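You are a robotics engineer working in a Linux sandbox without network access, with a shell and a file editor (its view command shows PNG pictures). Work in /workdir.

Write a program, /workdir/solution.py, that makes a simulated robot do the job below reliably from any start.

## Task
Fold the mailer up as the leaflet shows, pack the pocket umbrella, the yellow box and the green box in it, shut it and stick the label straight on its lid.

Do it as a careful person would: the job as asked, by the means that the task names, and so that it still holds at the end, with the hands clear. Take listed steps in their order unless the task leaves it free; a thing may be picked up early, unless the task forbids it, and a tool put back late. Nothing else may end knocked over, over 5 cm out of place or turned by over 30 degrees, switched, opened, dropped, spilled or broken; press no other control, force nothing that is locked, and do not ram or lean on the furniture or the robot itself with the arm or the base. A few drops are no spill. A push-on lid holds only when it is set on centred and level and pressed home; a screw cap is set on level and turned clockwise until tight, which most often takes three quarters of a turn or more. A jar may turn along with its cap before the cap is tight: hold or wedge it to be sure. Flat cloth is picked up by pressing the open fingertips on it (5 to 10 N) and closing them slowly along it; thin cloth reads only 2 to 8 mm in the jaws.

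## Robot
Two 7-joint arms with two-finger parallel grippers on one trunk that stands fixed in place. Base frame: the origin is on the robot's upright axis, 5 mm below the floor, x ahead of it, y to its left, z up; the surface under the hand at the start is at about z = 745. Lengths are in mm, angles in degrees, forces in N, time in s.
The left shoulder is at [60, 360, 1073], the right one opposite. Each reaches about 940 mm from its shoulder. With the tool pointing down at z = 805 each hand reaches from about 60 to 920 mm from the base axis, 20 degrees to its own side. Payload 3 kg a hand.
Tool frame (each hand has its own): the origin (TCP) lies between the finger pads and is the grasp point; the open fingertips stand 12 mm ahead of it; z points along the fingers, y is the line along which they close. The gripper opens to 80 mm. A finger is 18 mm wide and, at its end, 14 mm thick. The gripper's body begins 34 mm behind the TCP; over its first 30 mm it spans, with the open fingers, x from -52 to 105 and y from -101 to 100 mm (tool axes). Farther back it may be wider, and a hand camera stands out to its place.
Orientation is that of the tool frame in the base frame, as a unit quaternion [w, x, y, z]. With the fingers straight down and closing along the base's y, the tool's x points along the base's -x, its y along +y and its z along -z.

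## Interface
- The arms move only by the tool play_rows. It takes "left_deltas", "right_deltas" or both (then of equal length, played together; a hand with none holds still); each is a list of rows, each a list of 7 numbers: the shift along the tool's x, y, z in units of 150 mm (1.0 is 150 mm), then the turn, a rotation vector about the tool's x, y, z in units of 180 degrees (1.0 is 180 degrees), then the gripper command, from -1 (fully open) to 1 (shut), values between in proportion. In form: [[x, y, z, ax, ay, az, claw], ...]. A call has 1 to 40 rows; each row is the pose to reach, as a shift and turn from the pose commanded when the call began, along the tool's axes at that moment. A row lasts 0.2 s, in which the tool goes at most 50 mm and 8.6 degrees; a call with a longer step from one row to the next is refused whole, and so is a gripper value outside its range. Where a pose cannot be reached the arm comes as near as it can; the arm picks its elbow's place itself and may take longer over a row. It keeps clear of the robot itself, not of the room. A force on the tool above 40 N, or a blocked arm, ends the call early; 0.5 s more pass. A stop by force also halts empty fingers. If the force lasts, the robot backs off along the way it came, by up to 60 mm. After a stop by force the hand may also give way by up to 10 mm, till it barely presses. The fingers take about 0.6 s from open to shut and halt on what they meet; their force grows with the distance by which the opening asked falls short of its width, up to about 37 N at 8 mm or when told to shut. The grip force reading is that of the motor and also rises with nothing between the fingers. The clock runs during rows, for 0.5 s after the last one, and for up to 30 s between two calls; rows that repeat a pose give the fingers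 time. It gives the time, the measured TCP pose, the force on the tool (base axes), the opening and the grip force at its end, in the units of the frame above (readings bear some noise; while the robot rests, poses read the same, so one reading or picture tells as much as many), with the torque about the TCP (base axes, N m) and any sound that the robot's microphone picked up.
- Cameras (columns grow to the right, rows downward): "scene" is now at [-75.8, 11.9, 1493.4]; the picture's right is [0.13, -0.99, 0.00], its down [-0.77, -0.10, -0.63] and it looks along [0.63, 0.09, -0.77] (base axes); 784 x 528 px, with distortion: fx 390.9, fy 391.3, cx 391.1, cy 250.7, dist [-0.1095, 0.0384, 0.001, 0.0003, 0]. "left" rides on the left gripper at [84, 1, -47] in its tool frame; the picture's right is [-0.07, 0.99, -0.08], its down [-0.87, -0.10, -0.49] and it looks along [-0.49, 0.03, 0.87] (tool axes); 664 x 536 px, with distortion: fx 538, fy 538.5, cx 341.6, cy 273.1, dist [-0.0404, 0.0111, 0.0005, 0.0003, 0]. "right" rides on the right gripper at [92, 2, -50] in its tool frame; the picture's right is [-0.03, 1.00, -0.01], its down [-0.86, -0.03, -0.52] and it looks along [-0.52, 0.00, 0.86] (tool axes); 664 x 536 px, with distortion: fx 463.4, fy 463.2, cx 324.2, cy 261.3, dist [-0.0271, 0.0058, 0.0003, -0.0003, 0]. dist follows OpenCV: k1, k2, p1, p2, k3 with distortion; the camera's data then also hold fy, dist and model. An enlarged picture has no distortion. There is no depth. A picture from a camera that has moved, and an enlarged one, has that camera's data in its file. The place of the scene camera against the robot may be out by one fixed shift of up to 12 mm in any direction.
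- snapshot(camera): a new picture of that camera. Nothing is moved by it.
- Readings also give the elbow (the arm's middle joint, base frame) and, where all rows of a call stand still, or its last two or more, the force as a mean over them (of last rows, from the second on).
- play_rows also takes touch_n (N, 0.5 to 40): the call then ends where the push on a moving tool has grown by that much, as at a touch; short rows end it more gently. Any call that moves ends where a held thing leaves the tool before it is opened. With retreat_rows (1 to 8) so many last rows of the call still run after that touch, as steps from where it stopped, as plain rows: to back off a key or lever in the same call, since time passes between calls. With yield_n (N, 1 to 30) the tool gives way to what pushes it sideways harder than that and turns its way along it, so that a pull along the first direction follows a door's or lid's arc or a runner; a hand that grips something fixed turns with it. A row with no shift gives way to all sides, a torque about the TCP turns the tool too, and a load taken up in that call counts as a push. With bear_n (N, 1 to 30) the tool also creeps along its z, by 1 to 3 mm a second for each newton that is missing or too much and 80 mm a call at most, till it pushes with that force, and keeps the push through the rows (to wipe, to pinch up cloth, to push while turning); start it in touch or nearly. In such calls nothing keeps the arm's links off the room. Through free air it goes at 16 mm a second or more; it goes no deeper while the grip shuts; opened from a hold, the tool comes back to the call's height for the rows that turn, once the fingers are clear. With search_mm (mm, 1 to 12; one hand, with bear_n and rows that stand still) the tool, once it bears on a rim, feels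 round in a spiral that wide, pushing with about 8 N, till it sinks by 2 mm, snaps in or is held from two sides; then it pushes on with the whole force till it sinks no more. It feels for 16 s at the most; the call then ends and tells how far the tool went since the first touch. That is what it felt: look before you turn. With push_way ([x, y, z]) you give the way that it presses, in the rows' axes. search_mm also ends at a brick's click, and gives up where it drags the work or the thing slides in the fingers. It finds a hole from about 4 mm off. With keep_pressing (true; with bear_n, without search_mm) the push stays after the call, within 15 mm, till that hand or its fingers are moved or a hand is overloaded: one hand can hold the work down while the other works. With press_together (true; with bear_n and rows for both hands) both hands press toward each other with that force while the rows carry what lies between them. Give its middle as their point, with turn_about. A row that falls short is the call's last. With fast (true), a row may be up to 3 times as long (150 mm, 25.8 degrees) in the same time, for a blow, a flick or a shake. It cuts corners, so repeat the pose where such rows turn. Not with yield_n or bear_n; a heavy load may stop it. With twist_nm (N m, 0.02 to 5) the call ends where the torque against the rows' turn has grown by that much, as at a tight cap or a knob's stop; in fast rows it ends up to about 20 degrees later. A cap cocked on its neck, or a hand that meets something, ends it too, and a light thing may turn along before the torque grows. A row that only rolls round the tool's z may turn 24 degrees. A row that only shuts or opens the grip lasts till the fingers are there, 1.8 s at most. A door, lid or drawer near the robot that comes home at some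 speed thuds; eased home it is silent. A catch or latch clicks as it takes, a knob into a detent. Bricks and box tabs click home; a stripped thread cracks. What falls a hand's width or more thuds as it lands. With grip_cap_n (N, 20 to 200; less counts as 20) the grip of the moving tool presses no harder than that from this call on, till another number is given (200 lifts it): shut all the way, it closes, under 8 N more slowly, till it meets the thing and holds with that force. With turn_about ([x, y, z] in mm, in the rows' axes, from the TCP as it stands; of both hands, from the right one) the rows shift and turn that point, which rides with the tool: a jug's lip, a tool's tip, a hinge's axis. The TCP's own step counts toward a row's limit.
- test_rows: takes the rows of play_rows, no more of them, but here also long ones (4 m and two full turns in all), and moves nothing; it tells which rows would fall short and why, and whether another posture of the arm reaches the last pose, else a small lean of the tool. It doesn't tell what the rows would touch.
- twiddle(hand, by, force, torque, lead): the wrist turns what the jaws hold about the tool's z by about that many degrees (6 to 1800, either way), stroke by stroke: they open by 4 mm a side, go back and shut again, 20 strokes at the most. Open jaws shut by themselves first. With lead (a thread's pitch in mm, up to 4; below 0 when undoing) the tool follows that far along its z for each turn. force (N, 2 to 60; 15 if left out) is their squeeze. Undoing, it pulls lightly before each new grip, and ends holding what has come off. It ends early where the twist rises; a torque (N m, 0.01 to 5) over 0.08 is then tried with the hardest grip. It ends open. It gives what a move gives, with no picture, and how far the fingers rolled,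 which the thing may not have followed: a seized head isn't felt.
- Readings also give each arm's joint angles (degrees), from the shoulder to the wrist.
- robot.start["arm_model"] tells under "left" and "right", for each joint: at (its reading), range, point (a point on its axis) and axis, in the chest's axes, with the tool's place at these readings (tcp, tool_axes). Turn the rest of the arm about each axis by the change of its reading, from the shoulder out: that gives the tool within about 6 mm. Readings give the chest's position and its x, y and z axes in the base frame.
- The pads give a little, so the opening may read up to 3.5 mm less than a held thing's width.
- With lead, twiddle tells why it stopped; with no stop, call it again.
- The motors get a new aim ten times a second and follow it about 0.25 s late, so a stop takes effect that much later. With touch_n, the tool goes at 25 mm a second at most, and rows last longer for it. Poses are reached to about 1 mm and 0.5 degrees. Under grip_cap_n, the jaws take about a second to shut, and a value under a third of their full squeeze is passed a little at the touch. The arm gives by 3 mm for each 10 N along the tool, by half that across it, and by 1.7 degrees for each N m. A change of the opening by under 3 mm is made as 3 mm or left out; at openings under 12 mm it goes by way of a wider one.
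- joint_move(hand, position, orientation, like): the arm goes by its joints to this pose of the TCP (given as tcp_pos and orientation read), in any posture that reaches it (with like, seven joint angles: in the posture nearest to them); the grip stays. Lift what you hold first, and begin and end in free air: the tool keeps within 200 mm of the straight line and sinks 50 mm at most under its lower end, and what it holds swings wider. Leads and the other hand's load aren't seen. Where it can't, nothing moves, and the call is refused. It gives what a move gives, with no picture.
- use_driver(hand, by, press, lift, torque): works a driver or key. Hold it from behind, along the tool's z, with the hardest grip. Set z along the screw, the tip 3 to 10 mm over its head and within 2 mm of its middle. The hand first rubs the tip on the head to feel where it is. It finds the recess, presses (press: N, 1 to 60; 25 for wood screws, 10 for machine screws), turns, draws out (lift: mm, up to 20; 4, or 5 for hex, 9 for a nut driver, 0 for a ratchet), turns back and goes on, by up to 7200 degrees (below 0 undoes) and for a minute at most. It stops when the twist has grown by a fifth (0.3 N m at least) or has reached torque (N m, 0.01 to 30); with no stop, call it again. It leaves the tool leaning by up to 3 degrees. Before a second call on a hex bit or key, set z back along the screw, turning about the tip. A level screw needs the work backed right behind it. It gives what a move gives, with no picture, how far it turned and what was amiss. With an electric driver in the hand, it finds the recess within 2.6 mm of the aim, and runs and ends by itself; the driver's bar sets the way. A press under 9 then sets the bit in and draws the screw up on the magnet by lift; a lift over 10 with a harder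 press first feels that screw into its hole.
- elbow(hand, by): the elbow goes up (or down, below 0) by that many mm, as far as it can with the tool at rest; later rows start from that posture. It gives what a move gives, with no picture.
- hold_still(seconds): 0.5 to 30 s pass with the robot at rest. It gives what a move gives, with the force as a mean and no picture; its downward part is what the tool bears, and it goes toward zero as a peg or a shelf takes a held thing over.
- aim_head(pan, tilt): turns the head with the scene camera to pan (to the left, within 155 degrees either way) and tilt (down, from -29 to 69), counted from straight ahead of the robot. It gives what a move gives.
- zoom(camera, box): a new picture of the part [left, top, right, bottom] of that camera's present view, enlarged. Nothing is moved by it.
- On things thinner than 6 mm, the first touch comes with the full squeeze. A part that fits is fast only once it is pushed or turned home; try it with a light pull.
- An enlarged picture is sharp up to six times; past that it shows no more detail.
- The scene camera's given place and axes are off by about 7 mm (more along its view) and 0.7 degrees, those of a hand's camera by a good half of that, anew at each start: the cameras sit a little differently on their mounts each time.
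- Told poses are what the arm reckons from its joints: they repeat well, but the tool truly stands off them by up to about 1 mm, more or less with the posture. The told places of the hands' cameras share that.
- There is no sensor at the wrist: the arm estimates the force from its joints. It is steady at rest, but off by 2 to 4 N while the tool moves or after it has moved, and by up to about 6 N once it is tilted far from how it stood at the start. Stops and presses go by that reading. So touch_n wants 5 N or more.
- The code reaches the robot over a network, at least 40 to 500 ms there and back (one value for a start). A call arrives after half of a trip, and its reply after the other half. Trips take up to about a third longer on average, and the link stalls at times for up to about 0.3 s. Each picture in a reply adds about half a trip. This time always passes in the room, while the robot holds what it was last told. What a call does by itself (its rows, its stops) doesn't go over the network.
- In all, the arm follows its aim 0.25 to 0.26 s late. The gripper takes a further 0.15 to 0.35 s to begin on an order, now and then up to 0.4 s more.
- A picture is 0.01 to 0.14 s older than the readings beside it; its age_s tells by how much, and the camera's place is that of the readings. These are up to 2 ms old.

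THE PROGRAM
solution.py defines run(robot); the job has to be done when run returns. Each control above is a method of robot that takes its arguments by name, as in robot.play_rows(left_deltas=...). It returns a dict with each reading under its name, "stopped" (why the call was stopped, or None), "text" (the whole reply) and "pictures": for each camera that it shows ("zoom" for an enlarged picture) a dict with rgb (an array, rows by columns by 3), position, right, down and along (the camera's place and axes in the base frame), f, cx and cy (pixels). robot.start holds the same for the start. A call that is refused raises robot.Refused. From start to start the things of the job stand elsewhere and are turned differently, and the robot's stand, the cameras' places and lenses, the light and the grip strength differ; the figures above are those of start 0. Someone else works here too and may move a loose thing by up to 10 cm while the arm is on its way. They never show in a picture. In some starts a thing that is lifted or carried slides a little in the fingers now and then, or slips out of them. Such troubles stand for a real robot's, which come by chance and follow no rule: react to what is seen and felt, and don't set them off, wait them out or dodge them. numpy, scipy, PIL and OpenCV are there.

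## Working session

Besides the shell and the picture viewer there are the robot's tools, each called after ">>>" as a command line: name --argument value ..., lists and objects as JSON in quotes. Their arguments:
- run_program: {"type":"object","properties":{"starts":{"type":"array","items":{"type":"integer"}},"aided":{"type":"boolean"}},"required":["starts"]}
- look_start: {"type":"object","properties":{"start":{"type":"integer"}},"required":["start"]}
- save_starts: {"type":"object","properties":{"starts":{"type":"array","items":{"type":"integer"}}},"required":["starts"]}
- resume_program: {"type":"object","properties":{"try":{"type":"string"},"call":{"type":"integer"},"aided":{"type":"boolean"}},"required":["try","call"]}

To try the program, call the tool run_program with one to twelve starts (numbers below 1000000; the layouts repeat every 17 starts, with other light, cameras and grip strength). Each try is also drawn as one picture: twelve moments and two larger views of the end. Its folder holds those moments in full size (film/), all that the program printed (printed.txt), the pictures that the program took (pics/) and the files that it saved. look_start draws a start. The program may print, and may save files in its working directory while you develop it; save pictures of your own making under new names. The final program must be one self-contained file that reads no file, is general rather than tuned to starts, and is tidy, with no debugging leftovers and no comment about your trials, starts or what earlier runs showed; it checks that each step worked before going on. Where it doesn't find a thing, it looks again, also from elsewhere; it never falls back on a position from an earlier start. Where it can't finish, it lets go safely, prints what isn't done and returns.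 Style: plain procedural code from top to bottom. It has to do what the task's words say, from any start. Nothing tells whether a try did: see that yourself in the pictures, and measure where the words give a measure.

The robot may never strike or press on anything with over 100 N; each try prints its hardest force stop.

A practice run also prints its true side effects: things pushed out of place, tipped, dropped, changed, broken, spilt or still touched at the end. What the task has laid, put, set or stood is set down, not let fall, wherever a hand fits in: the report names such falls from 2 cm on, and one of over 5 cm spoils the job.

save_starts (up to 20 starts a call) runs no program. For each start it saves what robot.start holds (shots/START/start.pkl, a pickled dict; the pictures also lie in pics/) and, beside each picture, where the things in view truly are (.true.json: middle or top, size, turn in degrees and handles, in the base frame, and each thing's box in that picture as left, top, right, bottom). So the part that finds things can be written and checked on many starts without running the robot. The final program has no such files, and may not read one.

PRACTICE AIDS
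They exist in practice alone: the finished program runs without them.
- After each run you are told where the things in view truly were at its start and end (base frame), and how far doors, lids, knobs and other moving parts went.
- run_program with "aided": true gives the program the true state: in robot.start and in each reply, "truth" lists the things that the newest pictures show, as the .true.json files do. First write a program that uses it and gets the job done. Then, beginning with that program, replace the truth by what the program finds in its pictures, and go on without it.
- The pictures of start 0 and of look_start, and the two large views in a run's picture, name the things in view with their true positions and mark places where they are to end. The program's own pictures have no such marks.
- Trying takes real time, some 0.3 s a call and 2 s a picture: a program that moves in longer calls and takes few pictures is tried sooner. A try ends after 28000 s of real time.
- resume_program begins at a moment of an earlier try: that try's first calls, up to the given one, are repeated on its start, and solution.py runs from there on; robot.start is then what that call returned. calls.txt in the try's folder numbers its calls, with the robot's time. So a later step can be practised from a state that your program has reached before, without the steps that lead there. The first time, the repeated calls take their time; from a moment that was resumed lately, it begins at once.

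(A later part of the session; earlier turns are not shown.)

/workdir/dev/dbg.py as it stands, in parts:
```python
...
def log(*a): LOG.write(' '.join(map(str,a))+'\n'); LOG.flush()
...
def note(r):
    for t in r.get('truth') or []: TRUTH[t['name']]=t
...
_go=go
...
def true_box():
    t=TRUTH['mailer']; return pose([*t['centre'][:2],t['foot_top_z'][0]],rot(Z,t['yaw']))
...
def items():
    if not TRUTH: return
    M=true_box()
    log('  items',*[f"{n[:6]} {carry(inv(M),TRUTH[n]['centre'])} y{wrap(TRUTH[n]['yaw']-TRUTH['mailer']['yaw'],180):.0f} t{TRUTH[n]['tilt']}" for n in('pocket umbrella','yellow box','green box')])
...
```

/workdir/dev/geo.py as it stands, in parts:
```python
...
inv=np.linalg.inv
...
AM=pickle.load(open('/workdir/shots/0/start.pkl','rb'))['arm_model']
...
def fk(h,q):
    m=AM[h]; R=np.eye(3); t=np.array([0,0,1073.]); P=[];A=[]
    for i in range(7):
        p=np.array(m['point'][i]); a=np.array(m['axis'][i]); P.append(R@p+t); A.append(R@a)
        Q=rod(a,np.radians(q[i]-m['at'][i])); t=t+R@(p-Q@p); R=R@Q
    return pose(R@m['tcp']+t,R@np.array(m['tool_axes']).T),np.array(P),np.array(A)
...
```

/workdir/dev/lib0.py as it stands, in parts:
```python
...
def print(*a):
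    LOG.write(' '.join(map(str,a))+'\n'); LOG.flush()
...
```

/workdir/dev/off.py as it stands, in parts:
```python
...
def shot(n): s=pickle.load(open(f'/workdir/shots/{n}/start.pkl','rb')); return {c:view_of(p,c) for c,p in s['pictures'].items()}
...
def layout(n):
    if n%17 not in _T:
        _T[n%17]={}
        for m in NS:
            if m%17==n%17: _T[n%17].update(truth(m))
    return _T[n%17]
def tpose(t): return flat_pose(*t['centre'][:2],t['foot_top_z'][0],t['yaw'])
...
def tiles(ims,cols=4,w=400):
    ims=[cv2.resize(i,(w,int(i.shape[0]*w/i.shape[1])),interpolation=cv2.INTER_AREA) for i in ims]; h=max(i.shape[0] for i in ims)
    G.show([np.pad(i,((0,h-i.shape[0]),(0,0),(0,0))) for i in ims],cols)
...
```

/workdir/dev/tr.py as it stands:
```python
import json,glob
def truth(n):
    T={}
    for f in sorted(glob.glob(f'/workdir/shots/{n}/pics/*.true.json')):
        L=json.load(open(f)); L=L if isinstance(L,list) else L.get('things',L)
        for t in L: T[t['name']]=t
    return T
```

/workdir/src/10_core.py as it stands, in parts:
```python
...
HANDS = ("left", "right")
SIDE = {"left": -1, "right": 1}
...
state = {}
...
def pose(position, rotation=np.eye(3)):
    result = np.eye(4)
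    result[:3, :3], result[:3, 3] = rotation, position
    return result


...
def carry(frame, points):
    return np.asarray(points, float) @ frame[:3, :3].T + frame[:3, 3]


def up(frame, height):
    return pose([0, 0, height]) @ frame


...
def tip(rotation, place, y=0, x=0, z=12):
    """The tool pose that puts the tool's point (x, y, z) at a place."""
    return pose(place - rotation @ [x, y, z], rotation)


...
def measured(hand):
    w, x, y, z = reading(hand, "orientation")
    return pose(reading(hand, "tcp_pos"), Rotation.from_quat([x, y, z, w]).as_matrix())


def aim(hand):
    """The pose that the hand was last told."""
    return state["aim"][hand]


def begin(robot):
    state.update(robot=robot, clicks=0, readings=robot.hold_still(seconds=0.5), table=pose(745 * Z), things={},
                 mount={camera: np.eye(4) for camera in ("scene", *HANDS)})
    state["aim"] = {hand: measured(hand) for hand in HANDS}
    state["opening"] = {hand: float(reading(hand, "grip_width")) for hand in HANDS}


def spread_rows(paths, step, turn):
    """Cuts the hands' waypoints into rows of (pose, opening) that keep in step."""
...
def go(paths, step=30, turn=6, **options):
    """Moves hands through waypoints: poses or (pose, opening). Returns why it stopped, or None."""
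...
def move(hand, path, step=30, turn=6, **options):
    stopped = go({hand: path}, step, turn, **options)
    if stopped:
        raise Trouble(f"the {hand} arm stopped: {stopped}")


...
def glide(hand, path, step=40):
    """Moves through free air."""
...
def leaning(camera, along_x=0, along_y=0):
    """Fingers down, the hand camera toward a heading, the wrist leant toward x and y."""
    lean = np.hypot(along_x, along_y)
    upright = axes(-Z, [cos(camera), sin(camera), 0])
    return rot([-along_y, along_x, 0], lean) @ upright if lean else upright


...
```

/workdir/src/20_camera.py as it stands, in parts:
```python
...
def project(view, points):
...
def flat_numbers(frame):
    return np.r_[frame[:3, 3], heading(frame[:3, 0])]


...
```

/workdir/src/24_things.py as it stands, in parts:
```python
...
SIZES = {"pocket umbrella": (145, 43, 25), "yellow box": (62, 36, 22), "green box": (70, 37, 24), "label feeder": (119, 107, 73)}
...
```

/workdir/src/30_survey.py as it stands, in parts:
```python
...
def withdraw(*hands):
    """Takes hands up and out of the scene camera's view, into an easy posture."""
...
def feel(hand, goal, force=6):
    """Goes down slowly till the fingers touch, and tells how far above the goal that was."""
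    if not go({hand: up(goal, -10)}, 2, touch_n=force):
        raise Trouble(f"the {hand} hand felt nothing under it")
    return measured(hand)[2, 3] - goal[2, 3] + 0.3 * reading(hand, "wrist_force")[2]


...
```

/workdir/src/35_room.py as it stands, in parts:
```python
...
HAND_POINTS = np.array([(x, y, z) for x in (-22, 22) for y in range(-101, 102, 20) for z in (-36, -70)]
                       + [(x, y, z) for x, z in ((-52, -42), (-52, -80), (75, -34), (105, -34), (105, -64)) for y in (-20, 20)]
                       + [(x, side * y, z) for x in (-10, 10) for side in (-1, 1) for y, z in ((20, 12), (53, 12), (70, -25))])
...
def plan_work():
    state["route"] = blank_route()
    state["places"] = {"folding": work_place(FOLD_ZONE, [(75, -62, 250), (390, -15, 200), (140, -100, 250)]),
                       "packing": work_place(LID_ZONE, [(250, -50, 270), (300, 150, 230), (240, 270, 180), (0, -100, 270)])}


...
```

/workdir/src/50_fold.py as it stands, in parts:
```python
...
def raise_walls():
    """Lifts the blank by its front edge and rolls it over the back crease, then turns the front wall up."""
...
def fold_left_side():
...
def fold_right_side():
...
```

```bash
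cd /workdir
cat > dev/e30.py <<'E'
def run(robot):
    begin(robot); DBG['verbose']=False; state['box']=pose([450,0,745]); withdraw('left','right'); R=state['robot']
    def tb():
        note(R.snapshot(camera='scene')); return true_box()
    M=tb(); H={}
    for hand in HANDS:
        T=M@tip(leaning(270),np.array([SIDE[hand]*255,0,0]))
        glide(hand,[(up(T,100),0),up(T,14)]); feel(hand,T); H[hand]=measured(hand)[2,3]-T[2,3]; move(hand,up(aim(hand),40)); log(hand,H[hand],M[2,3])
    for cam,half in ((270,13.8),(180,9),(225,16)):
      for step in (5,15):
        out=[]
        for i,d in enumerate((1.2,1.7,2.2,2.6)):
            hand=HANDS[i%2]; s=SIDE[hand]
            P=lambda u,w:M@tip(leaning(270+s*(cam-270)),np.array([s*(224.5+half+u),0,H[hand]+w]))
            glide(hand,P(6,20)); move(hand,[P(6,6),P(6,d)],4); a=measured(hand)[2,3]-P(0,0)[2,3]
            st=_go({hand:P(-14,d)},step); go({hand:up(aim(hand),30)},10)
            N=tb(); out.append(f"{a:.1f}:{flat_numbers(inv(M)@N)[0]:.0f}"+(' STOP' if st else '')); M=N
        log(cam,step,out)
E
dev/mk e30
```

```text
(no output)
```

>>> run_program --starts '[14]' --aided true

```text
start 14: the program ran to its end; ended at 153 s after 102 calls; force stops 1, the hardest at 40 N; side effects: um label is still touched; picture: runs/089_start14/film.png
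truly, at the start (base frame, mm): mailer middle [429.0, -67.0, 748.0], turned -90.0 degrees; pocket umbrella middle [711.0, 260.0, 760.0], turned 83.0 degrees; mailer inside top [433.0, -67.0, 750.0], turned -90.0 degrees; yellow box middle [376.0, -401.0, 758.0], turned 104.0 degrees; green box middle [483.0, 343.0, 759.0], turned 50.0 degrees; label middle [503.0, -400.0, 822.0], turned -118.0 degrees; mailer right back ear middle [519.0, -194.0, 748.0], turned to 0.0 degrees (shut 90.0, open 0.0); label feeder middle [537.0, -418.0, 784.0], turned -118.0 degrees; mailer right inner wall middle [430.0, -264.0, 748.0], turned to 0.0 degrees (shut 90.0, open 0.0); mailer right wall top middle [430.0, -232.0, 748.0], turned to 0.0 degrees (shut 90.0, open 0.0); mailer right lid wing middle [610.0, -180.0, 748.0], turned to 0.0 degrees (shut 90.0, open 0.0); mailer right outer wall middle [430.0, -200.0, 748.0], turned to 0.0 degrees (shut 90.0, open 0.0); mailer back wall middle [520.0, -67.0, 748.0], turned to -0.0 degrees (shut 90.0, open 0.0); mailer right front ear middle [340.0, -195.0, 748.0], turned to -0.0 degrees (shut 90.0, open 0.0); mailer lid middle [609.0, -66.0, 748.0], turned to -0.0 degrees (shut 90.0, open 0.0); mailer left back ear middle [518.0, 60.0, 748.0], turned to 0.0 degrees (shut 90.0, open 0.0)
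truly, at the end (base frame, mm): mailer middle [456.0, -99.0, 748.0], turned -87.0 degrees; pocket umbrella middle [711.0, 260.0, 760.0], turned 83.0 degrees; mailer inside top [460.0, -99.0, 750.0], turned -87.0 degrees; yellow box middle [376.0, -401.0, 758.0], turned 104.0 degrees; green box middle [483.0, 343.0, 759.0], turned 50.0 degrees; label middle [474.0, -393.0, 795.0], turned -121.0 degrees; mailer right inner wall middle [466.0, -295.0, 748.0], turned to -0.0 degrees (shut 90.0, open 0.0); mailer left inner wall middle [446.0, 97.0, 748.0], turned to -0.0 degrees (shut 90.0, open 0.0); mailer left wall top middle [447.0, 66.0, 748.0], turned to -0.0 degrees (shut 90.0, open 0.0); mailer right wall top middle [465.0, -264.0, 748.0], turned to 0.0 degrees (shut 90.0, open 0.0); label feeder middle [537.0, -419.0, 784.0], turned -118.0 degrees; mailer left outer wall middle [449.0, 33.0, 748.0], turned to 0.0 degrees (shut 90.0, open 0.0); mailer right outer wall middle [463.0, -231.0, 748.0], turned to 0.0 degrees (shut 90.0, open 0.0); mailer left back ear middle [538.0, 33.0, 748.0], turned to 0.0 degrees (shut 90.0, open 0.0); mailer left front ear middle [360.0, 23.0, 748.0], turned to 0.0 degrees (shut 90.0, open 0.0); mailer right back ear middle [552.0, -221.0, 748.0], turned to 0.0 degrees (shut 90.0, open 0.0)
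truly, parts that move: mailer right back ear turns from 90 (shut) to 0 (open) degrees: 0 at the start, 0 to 0 on the way, 0 at the end; mailer right inner wall turns from 90 (shut) to 0 (open) degrees: 0 at the start, 0 to 0 on the way, -0 at the end; mailer right wall top turns from 90 (shut) to 0 (open) degrees: 0 at the start, 0 to 0 on the way, 0 at the end; mailer right lid wing turns from 90 (shut) to 0 (open) degrees: 0 at the start, 0 to 0 on the way, 0 at the end; mailer right outer wall turns from 90 (shut) to 0 (open) degrees: 0 at the start, 0 to 0 on the way, 0 at the end; mailer back wall turns from 90 (shut) to 0 (open) degrees: -0 at the start, -0 to -0 on the way, -0 at the end; mailer right front ear turns from 90 (shut) to 0 (open) degrees: -0 at the start, -0 to -0 on the way, 0 at the end; mailer lid turns from 90 (shut) to 0 (open) degrees: -0 at the start, -0 to -0 on the way, -0 at the end
```

```bash
cd /workdir; W=300 dev/lg
```

```text
/workdir/runs/089_start14
left 0.0 747.0
right 0.20000000000004547 747.0
270 5 ['1.6:14', '1.7:-13', '2.0:14', '2.5:-13']
270 15 ['1.1:14', '1.7:-13', '2.1:14', '3.5:-13']
180 5 ['0.9:14', '1.2:-14', '1.7:14', '2.6:-14']
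180 15 ['1.4:15', '1.5:-14', '2.4:15', '1.7:-2']
 #100 run r e[15.1  3.4] F[-1 -1 -1] g9.7[ 13  18  -9 153   8   5  39] stopped in row 7 (right hand): force at 40 N (the  
EXC Trouble('the right arm stopped: stopped in row 7 (right hand): the force on the tool passed its limit at 40 N (the readings are from after the stop); the commanded pose is now the measured one') [('run', 1535), ('move', 191)]
#102 pic 01exc  ('at', [6, -99, -87], 0)
```

```bash
cd /workdir/dev
cat off.py dry.py | cut -c1-240; cat > t22.py <<'E'
exec(open('off.py').read())
import glob,pickle
for r in ('085_start2/19exc0','087_start11/01exc0','087_start0/04exc0','085_start0/21roll0','085_start2/10roll0'):
    v,rd,T=pickle.load(open('/workdir/runs/'+r+'.view','rb')); M=v['state']['box']
    print(r,flat_numbers(M))
    for h in HANDS:
        q=rd[h+'_joint angles']; F,P,A=G.fk(h,q); print(' ',h,np.round(q),'tcp',carry(inv(M),F[:3,3]),'wc',carry(inv(M),P[4]),'j6ax',(A[5]@M[:3,:3]*10).round(),'elbow',carry(inv(M),P[3]))
print(G.AM['left']['range'])
E
python3 t22.py
```

```text
# load src for offline use, with geo as G
import sys,glob; sys.path.insert(0,'/workdir/dev')
import geo as G
for f in sorted(glob.glob('/workdir/src/*.py')): exec(open(f).read())
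def check(hand,path,q=None):
    out=G.follow(hand,[p[0] if isinstance(p,tuple) else p for p in path],q); sh=np.array([60,-360*SIDE[hand],1073])
    d=[norm(G.fk(hand,q)[1][4]-sh) for q,e in out]
    return f"err {max(e for q,e in out):.0f} margin {min(G.margin(hand,q) for q,e in out):.0f} wrist {min(d):.0f}-{max(d):.0f} q0 {out[0][0]} q1 {out[-1][0]}"
import pickle,time,os
from tr import truth
from PIL import Image
state['mount']={c:np.eye(4) for c in('scene','left','right')}
NS=sorted(int(d) for d in os.listdir('/workdir/shots'))
def shot(n): s=pickle.load(open(f'/workdir/shots/{n}/start.pkl','rb')); return {c:view_of(p,c) for c,p in s['pictures'].items()}
_T={}
def layout(n):
    if n%17 not in _T:
        _T[n%17]={}
        for m in NS:
            if m%17==n%17: _T[n%17].update(truth(m))
    return _T[n%17]
def tpose(t): return flat_pose(*t['centre'][:2],t['foot_top_z'][0],t['yaw'])
def rgb(view):
    x=np.exp(view['tone'])-6; return np.ascontiguousarray((255*np.clip(x/np.percentile(x,99),0,1)**.8).astype('u1'))
def tiles(ims,cols=4,w=400):
    ims=[cv2.resize(i,(w,int(i.shape[0]*w/i.shape[1])),interpolation=cv2.INTER_AREA) for i in ims]; h=max(i.shape[0] for i in ims)
    G.show([np.pad(i,((0,h-i.shape[0]),(0,0),(0,0))) for i in ims],cols)
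np.set_printoptions(precision=1,suppress=True,linewidth=200)
def runs(p): return sorted(glob.glob(f'/workdir/runs/{p}*'))
def kept(d,name):
    v,r,T=pickle.load(open(f'{d}/{name}.view','rb')); v['tone']=np.log(v['tone'].astype('f4')+6); v['T']=T; v['r']=r; return v
exec(open('/workdir/dev/off.py').read())
REC=[]; PH=['']
def go(paths,step=30,turn=6,**o):
    paths={h:p if isinstance(p,list) else [p] for h,p in paths.items()}
    rows=spread_rows(paths,25,8)
    for h in rows:
        for T,g in rows[h][:-1]: REC.append((PH[0],h,T,g))
        state['aim'][h],state['opening'][h]=rows[h][-1]
    state['clicks']+=1
def measured(h): return aim(h)
def reading(h,n): return np.array([0,0,14.]) if 'wrist' in n else 5.
def see(*a,**k): pass
log=angles=see
def true_box(): return state['box']
def swing(h,g,like): state['aim'][h]=g
state.update(box=np.eye(4),clicks=0,opening={h:80 for h in HANDS})
state['aim']={h:at(h,230,-60,200) for h in HANDS}
def do(f,*a): PH[0]=f.__name__+''.join(str(x)[0] for x in a); f(*a)
085_start2/19exc0 [483.7  40.2 747.4 -95. ]
  left [ 59.  19. -20. 148.  24.  14. -78.] tcp [-74.3 -61.7  46.6] wc [ -92.  -155.6  250.2] j6ax [-10.   2.   0.] elbow [-157.4 -322.7  599.6]
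  right [ 68.  27. -26. 134.  70.  23. -15.] tcp [ 85.6 -15.4  47.5] wc [ 121.5 -100.6  252.5] j6ax [-9.  3.  3.] elbow [ 245.6 -290.6  573.1]
087_start11/01exc0 [417.5 172.4 742.1 -90. ]
  left [ 47.  18. -24. 149.  65.  13. -19.] tcp [-85.7  47.9  51.6] wc [-56.1 -41.2 256. ] j6ax [-8. -6. -2.] elbow [ -84.9 -215.7  606.6]
  right [ 22.  34.  32. 125. -37.  30.  -7.] tcp [ 75.5 -61.8  46.4] wc [162.6 -73.8 253.4] j6ax [ -1. -10.  -0.] elbow [ 403.  -155.9  553. ]
087_start0/04exc0 [528.8  67.2 745.5 -90. ]
  left [ 19.  20.  -3. 136.  74.  37. -49.] tcp [-110.3   -9.5   73.7] wc [-177.5  -68.2  280.2] j6ax [-5. -8. -4.] elbow [-236.7 -292.9  596.8]
  right [ 20.  29.  14. 132. -15.  21. -66.] tcp [124.  -56.4  24.4] wc [ 189.6 -111.   232.4] j6ax [-7. -7.  0.] elbow [ 333.  -264.5  564.3]
085_start0/21roll0 [520.4  68.3 745.6 -90. ]
  left [ 50.  20. -17. 146.  20.  14. -75.] tcp [-75.3 -61.7  45.6] wc [ -97.6 -154.8  249.2] j6ax [-10.   3.   0.] elbow [-167.3 -323.9  596.8]
  right [ 28.  31.   8. 126.  -6.  23.  40.] tcp [ 98.8 -14.8  34.9] wc [161.6 -82.  240.1] j6ax [-8. -6.  0.] elbow [ 309.9 -260.5  557. ]
085_start2/10roll0 [483.7  40.2 747.4 -95. ]
  left [ 59.  26. -26. 139.  40.  21.  -7.] tcp [-97.2 -14.8  34.6] wc [ -94.8 -101.9  242. ] j6ax [-10.  -1.  -0.] elbow [-137.  -301.1  577.8]
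  right [ 38.  23.   0. 144.   3.  14. -71.] tcp [123.3 -59.8  22.7] wc [ 181.8 -122.6  230.6] j6ax [-8. -7.  0.] elbow [ 299.2 -243.7  585.4]
[[-164.0, 164.0], [-99.0, 99.0], [-164.0, 164.0], [6.0, 174.0], [-164.0, 164.0], [-33.0, 179.0], [-209.0, 119.0]]
```

```bash
cd /workdir/dev && cat t21.py | cut -c1-200 | head -20; cat > sim.py <<'E'
# offline arm posture simulation of the src steps
exec(open('/workdir/dev/dry.py').read())
Q={}; TR=[]
def swing(h,g,like):
    q,e=G.ik(h,g,np.array(like,float),80)
    for k in range(25):
        q,e=G.ik(h,g,q+0.3*(np.array(like)-q),30)
    Q[h]=q; state['aim'][h]=g
def go(paths,step=30,turn=6,**o):
    paths={h:p if isinstance(p,list) else [p] for h,p in paths.items()}
    rows=spread_rows(paths,30,8); f=sys._getframe(1)
    while f.f_code.co_name in('move','glide','jaws','both'): f=f.f_back
    for i in range(len(next(iter(rows.values())))-1):
        E={h:0 for h in HANDS}
        for h in rows: Q[h],E[h]=G.ik(h,rows[h][i][0],Q[h],12)
        TR.append((f.f_code.co_name+''.join(h[0] for h in paths).upper(),dict(Q),E,state['box']))
    for h in rows: state['aim'][h],state['opening'][h]=rows[h][-1]
    state['clicks']+=1
    return 'touch' if o.get('touch_n') and f.f_code.co_name=='feel' else None
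keep=check_box=check_item=check_label=items=see
TABLES=pickle.load(open('/workdir/dev/tables.pkl','rb'))
def setup(n):
    L=layout(n); state['box']=tpose(L['mailer']); state['table']=TABLES[n]
    state['things']={k:(tpose(L[k]),np.array(L[k]['size'])) for k in SIZES}
    state['label']=tpose(L['label']); plan_work(); state['box']=state['route'][-1]; TR.clear()
    for h in HANDS: swing(h,pose([390,-440*SIDE[h],1090],leaning(180+90*SIDE[h])),[5,-30,-15,145,-10,65,-90])
E
cat > t23.py <<'E'
exec(open('sim.py').read())
for n in (11,2,0):
    setup(n); print(n,Q); raise_walls(); fold_left_side(); fold_right_side()
    for a,b in zip(TR,TR[1:]):
        if a[0]!=b[0] and a[0][:4] in('roll','hold','slid'): print(' ',a[0],a[1]['left'].round(),a[1]['right'].round())
E
time python3 t23.py; python3 - <<'E'
import pickle
for r in('083_start0',):
    import glob
    f=sorted(glob.glob('/workdir/runs/083_start0/rest*.view'))[0]; v,rd,T=pickle.load(open(f,'rb')); print(rd['left_joint angles'],rd['right_joint angles'],rd['left_tcp_pos'])
E
```

```text
exec(open('off.py').read())
TB=pickle.load(open('tables.pkl','rb')); ims=[]; np.set_printoptions(precision=0)
for n in range(17):
    T=layout(n); state.update(table=TB[n],box=tpose(T['mailer']),label=tpose(T['label']),things={k:(tpose(T[k]),np.array(T[k]['size'])-[0,6*(k[0]=='p'),0]) for k in SIZES}); t0=time.time()
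    plan_work(); im=np.full((270,400,3),255,'u1'); px=lambda P:np.int32(np.c_[(800-P[:,1])*.27,(1100-P[:,0])*.27])
    def zone(F,Zs,c):
        for z in Zs: cv2.polylines(im,[px(carry(F,np.c_[rectangle(*z),np.zeros(4)]))],True,c)
    zone(TB[n],[(0,600,-600,600)],(0,0,0))
    for F in state['route'][::2]: zone(F,BLANK_ZONE,(230,210,180))
    zone(state['route'][-1],BLANK_ZONE,(200,120,0)); zone(state['places']['folding'],FOLD_ZONE,(255,0,255)); zone(state['places']['packing'],LID_ZONE,(0,200,200))
    for k in SIZES: zone(*footprint(k),(255,0,0))
    out=[]
    for a in range(5):
        B=[k for k in ITEMS if room_for(k,state['things'][k][0],True)<5]
        if not B: break
        k=B[-1]; h=nearest_hand(state['things'][k][0]); o,w=grasps(h,k,False); c=hand_clearance(w,[x for x in SIZES if x!=k]); p=parking_place(h,k,True)
        cv2.polylines(im,[px(np.array([state['things'][k][0][:3,3],p[:3,3]]))],False,(0,0,255)); state['things'][k]=p,state['things'][k][1]; zone(*footprint(k),(0,0,255)); out.append(f"{k[0]} n{len(w)
    print(n,flat_numbers(state['route'][-1])[:2],*[flat_numbers(f)[[0,1,3]] for f in state['places'].values()],out,round(time.time()-t0)); cv2.putText(im,str(n),(4,20),0,.6,(0,0,0),2); ims.append(im)
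G.show(ims,4)
11 {'left': array([  4.1, -40.4, -15.7, 151.6, -10.9,  68.1, -93.9]), 'right': array([  4.1, -40.4, -15.7, 151.6, -10.9,  68.1, -93.9])}
  slide_toR [-20. -15.  -1. 166.  36.  43. -16.] [ 25.  33.  30. 127. -35.  28.  -8.]
  hold_earsR [ 128.  -20. -125.  163.  -79.   17.  -11.] [-81. -39. 142. 130.  53.  31. -94.]
  roll_sideL [ 156.  -17. -155.  160.  -50.    7.   51.] [-81. -39. 142. 130.  53.  31. -94.]
  roll_sideR [ 163.  -10. -139.  163.   94.   13. -160.] [-73. -49. 128. 122.  66.  42.  10.]
  slide_toL [ 163.  -13. -138.  159.   89.   11. -155.] [-55.  -9. 104. 149.  61.  25. -25.]
2 {'left': array([  4.1, -40.4, -15.7, 151.6, -10.9,  68.1, -93.9]), 'right': array([  4.1, -40.4, -15.7, 151.6, -10.9,  68.1, -93.9])}
  slide_toR [-13.  -2.   5. 150.  39.  42.  -9.] [ 12.  25.  26. 138. -30.  22. -21.]
  hold_earsR [ 38.  18.  -4. 148.   2.  13. -63.] [ 39.  24.  -0. 143.   4.  16. -72.]
  roll_sideL [ 55.  25. -22. 140.  35.  19.  -3.] [ 39.  24.  -0. 143.   4.  16. -72.]
  roll_sideR [  59.   19.  -23.  144.   83.   25. -136.] [ 64.  28. -23. 135.  34.  21.  16.]
  slide_toL [  61.   21.  -21.  141.   86.   22. -129.] [ 59.  -4. -32. 155.  41.  23. -26.]
0 {'left': array([  4.1, -40.4, -15.7, 151.6, -10.9,  68.1, -93.9]), 'right': array([  4.1, -40.4, -15.7, 151.6, -10.9,  68.1, -93.9])}
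  slide_toR [-12.   8.   5. 137.  34.  46.  -9.] [ 10.  30.  26. 129. -30.  27. -35.]
  hold_earsR [ 38.  20.  -6. 144.   4.  15. -57.] [ 20.  30.  12. 132. -16.  22. -71.]
  roll_sideL [ 54.  27. -24. 136.  37.  21.   3.] [ 20.  30.  12. 132. -16.  22. -71.]
  roll_sideR [  56.   22.  -21.  141.   86.   23. -130.] [ 47.  32. -11. 124.  19.  24.  15.]
  slide_toL [  59.   21.  -19.  142.   86.   22. -131.] [ 29.   8.  -7. 139.  39.  33. -35.]
[7.2, -36.7, -28.4, 144.9, -17.4, 69.2, -100.0] [6.5, -36.6, -27.6, 145.1, -17.3, 69.0, -100.2] [399.7, 519.7, 1100.2]
real	0m2.912s
user	0m2.817s
sys	0m0.158s
```

```bash
cd /workdir/dev && cat >> sim.py <<'E'
def spheres(h,q):
    F,P,A=G.fk(h,q); w=P[4]; y=A[5]; z=A[4]*np.sign(A[4]@(w-P[3])); t=lambda d:F[:3,3]-d*F[:3,2]
    S=[(w+85*y,48),(w+90*y-60*z,40),(w+70*y-130*z,35),(w+30*y-190*z,50),(w-230*z,60),(w-300*z,60),(P[3]+50*A[3],62),(P[3]-50*A[3],62),(w,55),(t(240),48),(t(207),50),(t(160),46),(t(125),46)]
    return np.array([s[0] for s in S]),np.array([s[1] for s in S]),F
def armgap(Q):
    (a,r,F),(b,s,H)=spheres('left',Q['left']),spheres('right',Q['right']); d=norm(a[:,None]-b,axis=2)-r[:,None]-s
    hp=lambda T:carry(T,np.r_[HAND_POINTS,[(x,y,-100) for x in(-22,22) for y in(-101,-50,0,50,101)]])
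    return d.min(),min((norm(hp(F)[:,None]-b,axis=2)-s).min(),(norm(hp(H)[:,None]-a,axis=2)-r).min())
def report(lim=30):
    out={}
    def bad(k,v,l):
        if v<l: out[k]=int(min(v,out.get(k,999)))
    for name,Q,E,M in TR:
        a,b=armgap(Q); bad(name+' gap',a,lim); bad(name+' hgap',b,10)
        for h in HANDS:
            lo,hi=np.array(G.AM[h]['range']).T; m=np.minimum(Q[h]-lo,hi-Q[h])
            if h[0].upper() in name[-2:]: bad(f'{name} {h[0]}j{m.argmin()+1}',m.min(),6); bad(f'{name} {h[0]}err',-E[h],-2); bad(f'{name} {h[0]}twist',-abs(Q[h][2]),-85)
    return out
E
cat > t23.py <<'E'
exec(open('sim.py').read())
for r in ('085_start2/19exc0','087_start11/01exc0','085_start0/21roll0','085_start0/20roll0','085_start0/19roll0','085_start2/10roll0','085_start2/09roll0','085_start2/18roll0'):
    v,rd,T=pickle.load(open('/workdir/runs/'+r+'.view','rb')); print(r,np.round(armgap({h:rd[h+'_joint angles'] for h in HANDS})))
for n in (11,2,0):
    setup(n); raise_walls(); fold_left_side(); fold_right_side(); print(n,report())
E
time python3 t23.py
```

```text
085_start2/19exc0 [22. 48.]
087_start11/01exc0 [28. 83.]
085_start0/21roll0 [86. 42.]
085_start0/20roll0 [61. 30.]
085_start0/19roll0 [166. 111.]
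085_start2/10roll0 [119.  80.]
085_start2/09roll0 [106.  63.]
085_start2/18roll0 [174. 105.]
11 {'fold_earsL lj4': 1, 'fold_earsL lerr': -32, 'fold_earsL ltwist': -120, 'crease_doorL lj4': 3, 'crease_doorL ltwist': -141, 'take_front_wallL ltwist': -158, 'take_front_wallL lj4': 1, 'pinchL ltwist': -139, 'leave_front_wallR rtwist': -105, 'fold_earsR rtwist': -132, 'fold_earsR gap': -12, 'fold_left_sideL ltwist': -125, 'hold_earsR rtwist': -141, 'leave_front_wallL ltwist': -148, 'leave_front_wallL lj4': 2, 'roll_sideL ltwist': -156, 'roll_sideL lj1': 1, 'lock_sideL ltwist': -161, 'lock_sideL lj1': 1, 'fold_right_sideR rtwist': -138, 'take_front_wallL lj3': 5, 'take_front_wallL lj1': 1, 'pinchL lj1': 1, 'crease_doorR rtwist': -128, 'crease_doorL lj1': 1, 'roll_sideR rtwist': -133, 'roll_sideR gap': 0, 'lock_sideR gap': 11, 'lock_sideR rtwist': -129, 'slide_toL lj1': 1, 'slide_toL ltwist': -138, 'leave_front_wallL lj1': 1}
2 {'roll_sideR gap': 28}
0 {'fold_earsR gap': 23, 'roll_sideR gap': 29}
real	0m3.279s
user	0m3.343s
sys	0m0.113s
```

```bash
cd /workdir/dev && cat > t24.py <<'E'
exec(open('sim.py').read())
for n in range(17):
    setup(n); L=layout(n); t=L.get('leaflet'); T=TABLES[n]
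    print(n,flat_numbers(T).round()[[0,1,3]],'fold',flat_numbers(state['places']['folding']).round()[[0,1,3]],'pack',flat_numbers(state['places']['packing']).round()[[0,1,3]],'label',flat_numbers(state['label'])[[0,1,3]],t and (carry(inv(T),t['centre']).round(),t['size'],t['yaw'],t['tilt']))
ims=[]
for n in (11,8,9,10):
    v=shot(n)['scene']; im=rgb(v)
    for d in (300,400,450,500,550):
        cv2.polylines(im,[np.int32(project(v,carry(TABLES[n],[(d,y,0) for y in range(-600,601,50)])))],False,(255,0,0))
    ims.append(im[40:330,150:650])
tiles(ims,2,600)
E
python3 t24.py
```

```text
0 [343.  33.  -6.] fold [526.  54. -85.] pack [492.  17. -90.] label [ 656. -280. -130.] None
1 [328. -50.  -6.] fold [509.  30. -90.] pack [494.  -9. -90.] label [ 652. -321. -101.] None
2 [315.  -4.   0.] fold [484.  38. -95.] pack [495.   8. -90.] label [ 534. -370.  -53.] None
3 [327.  -2.   6.] fold [519.  78. -90.] pack [501.  56. -90.] label [ 623. -274. -108.] None
4 [318.  92.  -0.] fold [518. 100. -95.] pack [498.  80. -90.] label [ 566. -255. -107.] (array([578.,   8., 133.]), [420.0, 193.0, 265.0], -89.0, 0)
5 [419. -82.   1.] fold [508.   0. -90.] pack [508.   0. -90.] label [ 758. -387. -117.] None
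6 [293.  20.   7.] fold [493.  34. -90.] pack [497.   5. -90.] label [ 624. -331.  -70.] None
7 [325.  48.  -1.] fold [504.  25. -90.] pack [494.   5. -90.] label [ 605. -327. -119.] None
8 [250. -20.   6.] fold [448.   9. -90.] pack [453. -41. -90.] label [ 626. -342.  -96.] None
9 [283. 107.  -1.] fold [411. -15. -95.] pack [ 483.   94. -100.] label [ 628. -191.  -86.] (array([586.,   8., 132.]), [420.0, 193.0, 265.0], -92.0, 0)
10 [269.  85.  -6.] fold [467.  54. -75.] pack [467.  54. -90.] label [ 381. -331. -113.] (array([572., -19., 132.]), [420.0, 193.0, 265.0], -97.0, 0)
11 [226. 156.   5.] fold [406. 171. -90.] pack [427. 153. -90.] label [ 490. -182.  -85.] (array([584.,   0., 133.]), [420.0, 193.0, 265.0], -85.0, 0)
12 [391.   0.  -2.] fold [491.   6. -95.] pack [491.  -4. -90.] label [ 537. -423.  -80.] None
13 [483. -14.  -0.] fold [573.   5. -90.] pack [573. -25. -80.] label [ 756. -347.  -80.] None
14 [312. -31.  -4.] fold [508.  57. -95.] pack [494.  -2. -90.] label [ 503. -400. -118.] None
15 [387.   6.   2.] fold [487.   1. -90.] pack [497.   1. -90.] label [ 691. -352.  -93.] None
16 [346. -37.   4.] fold [510.  46. -90.] pack [493.   5. -90.] label [ 593. -342.  -63.] None
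```

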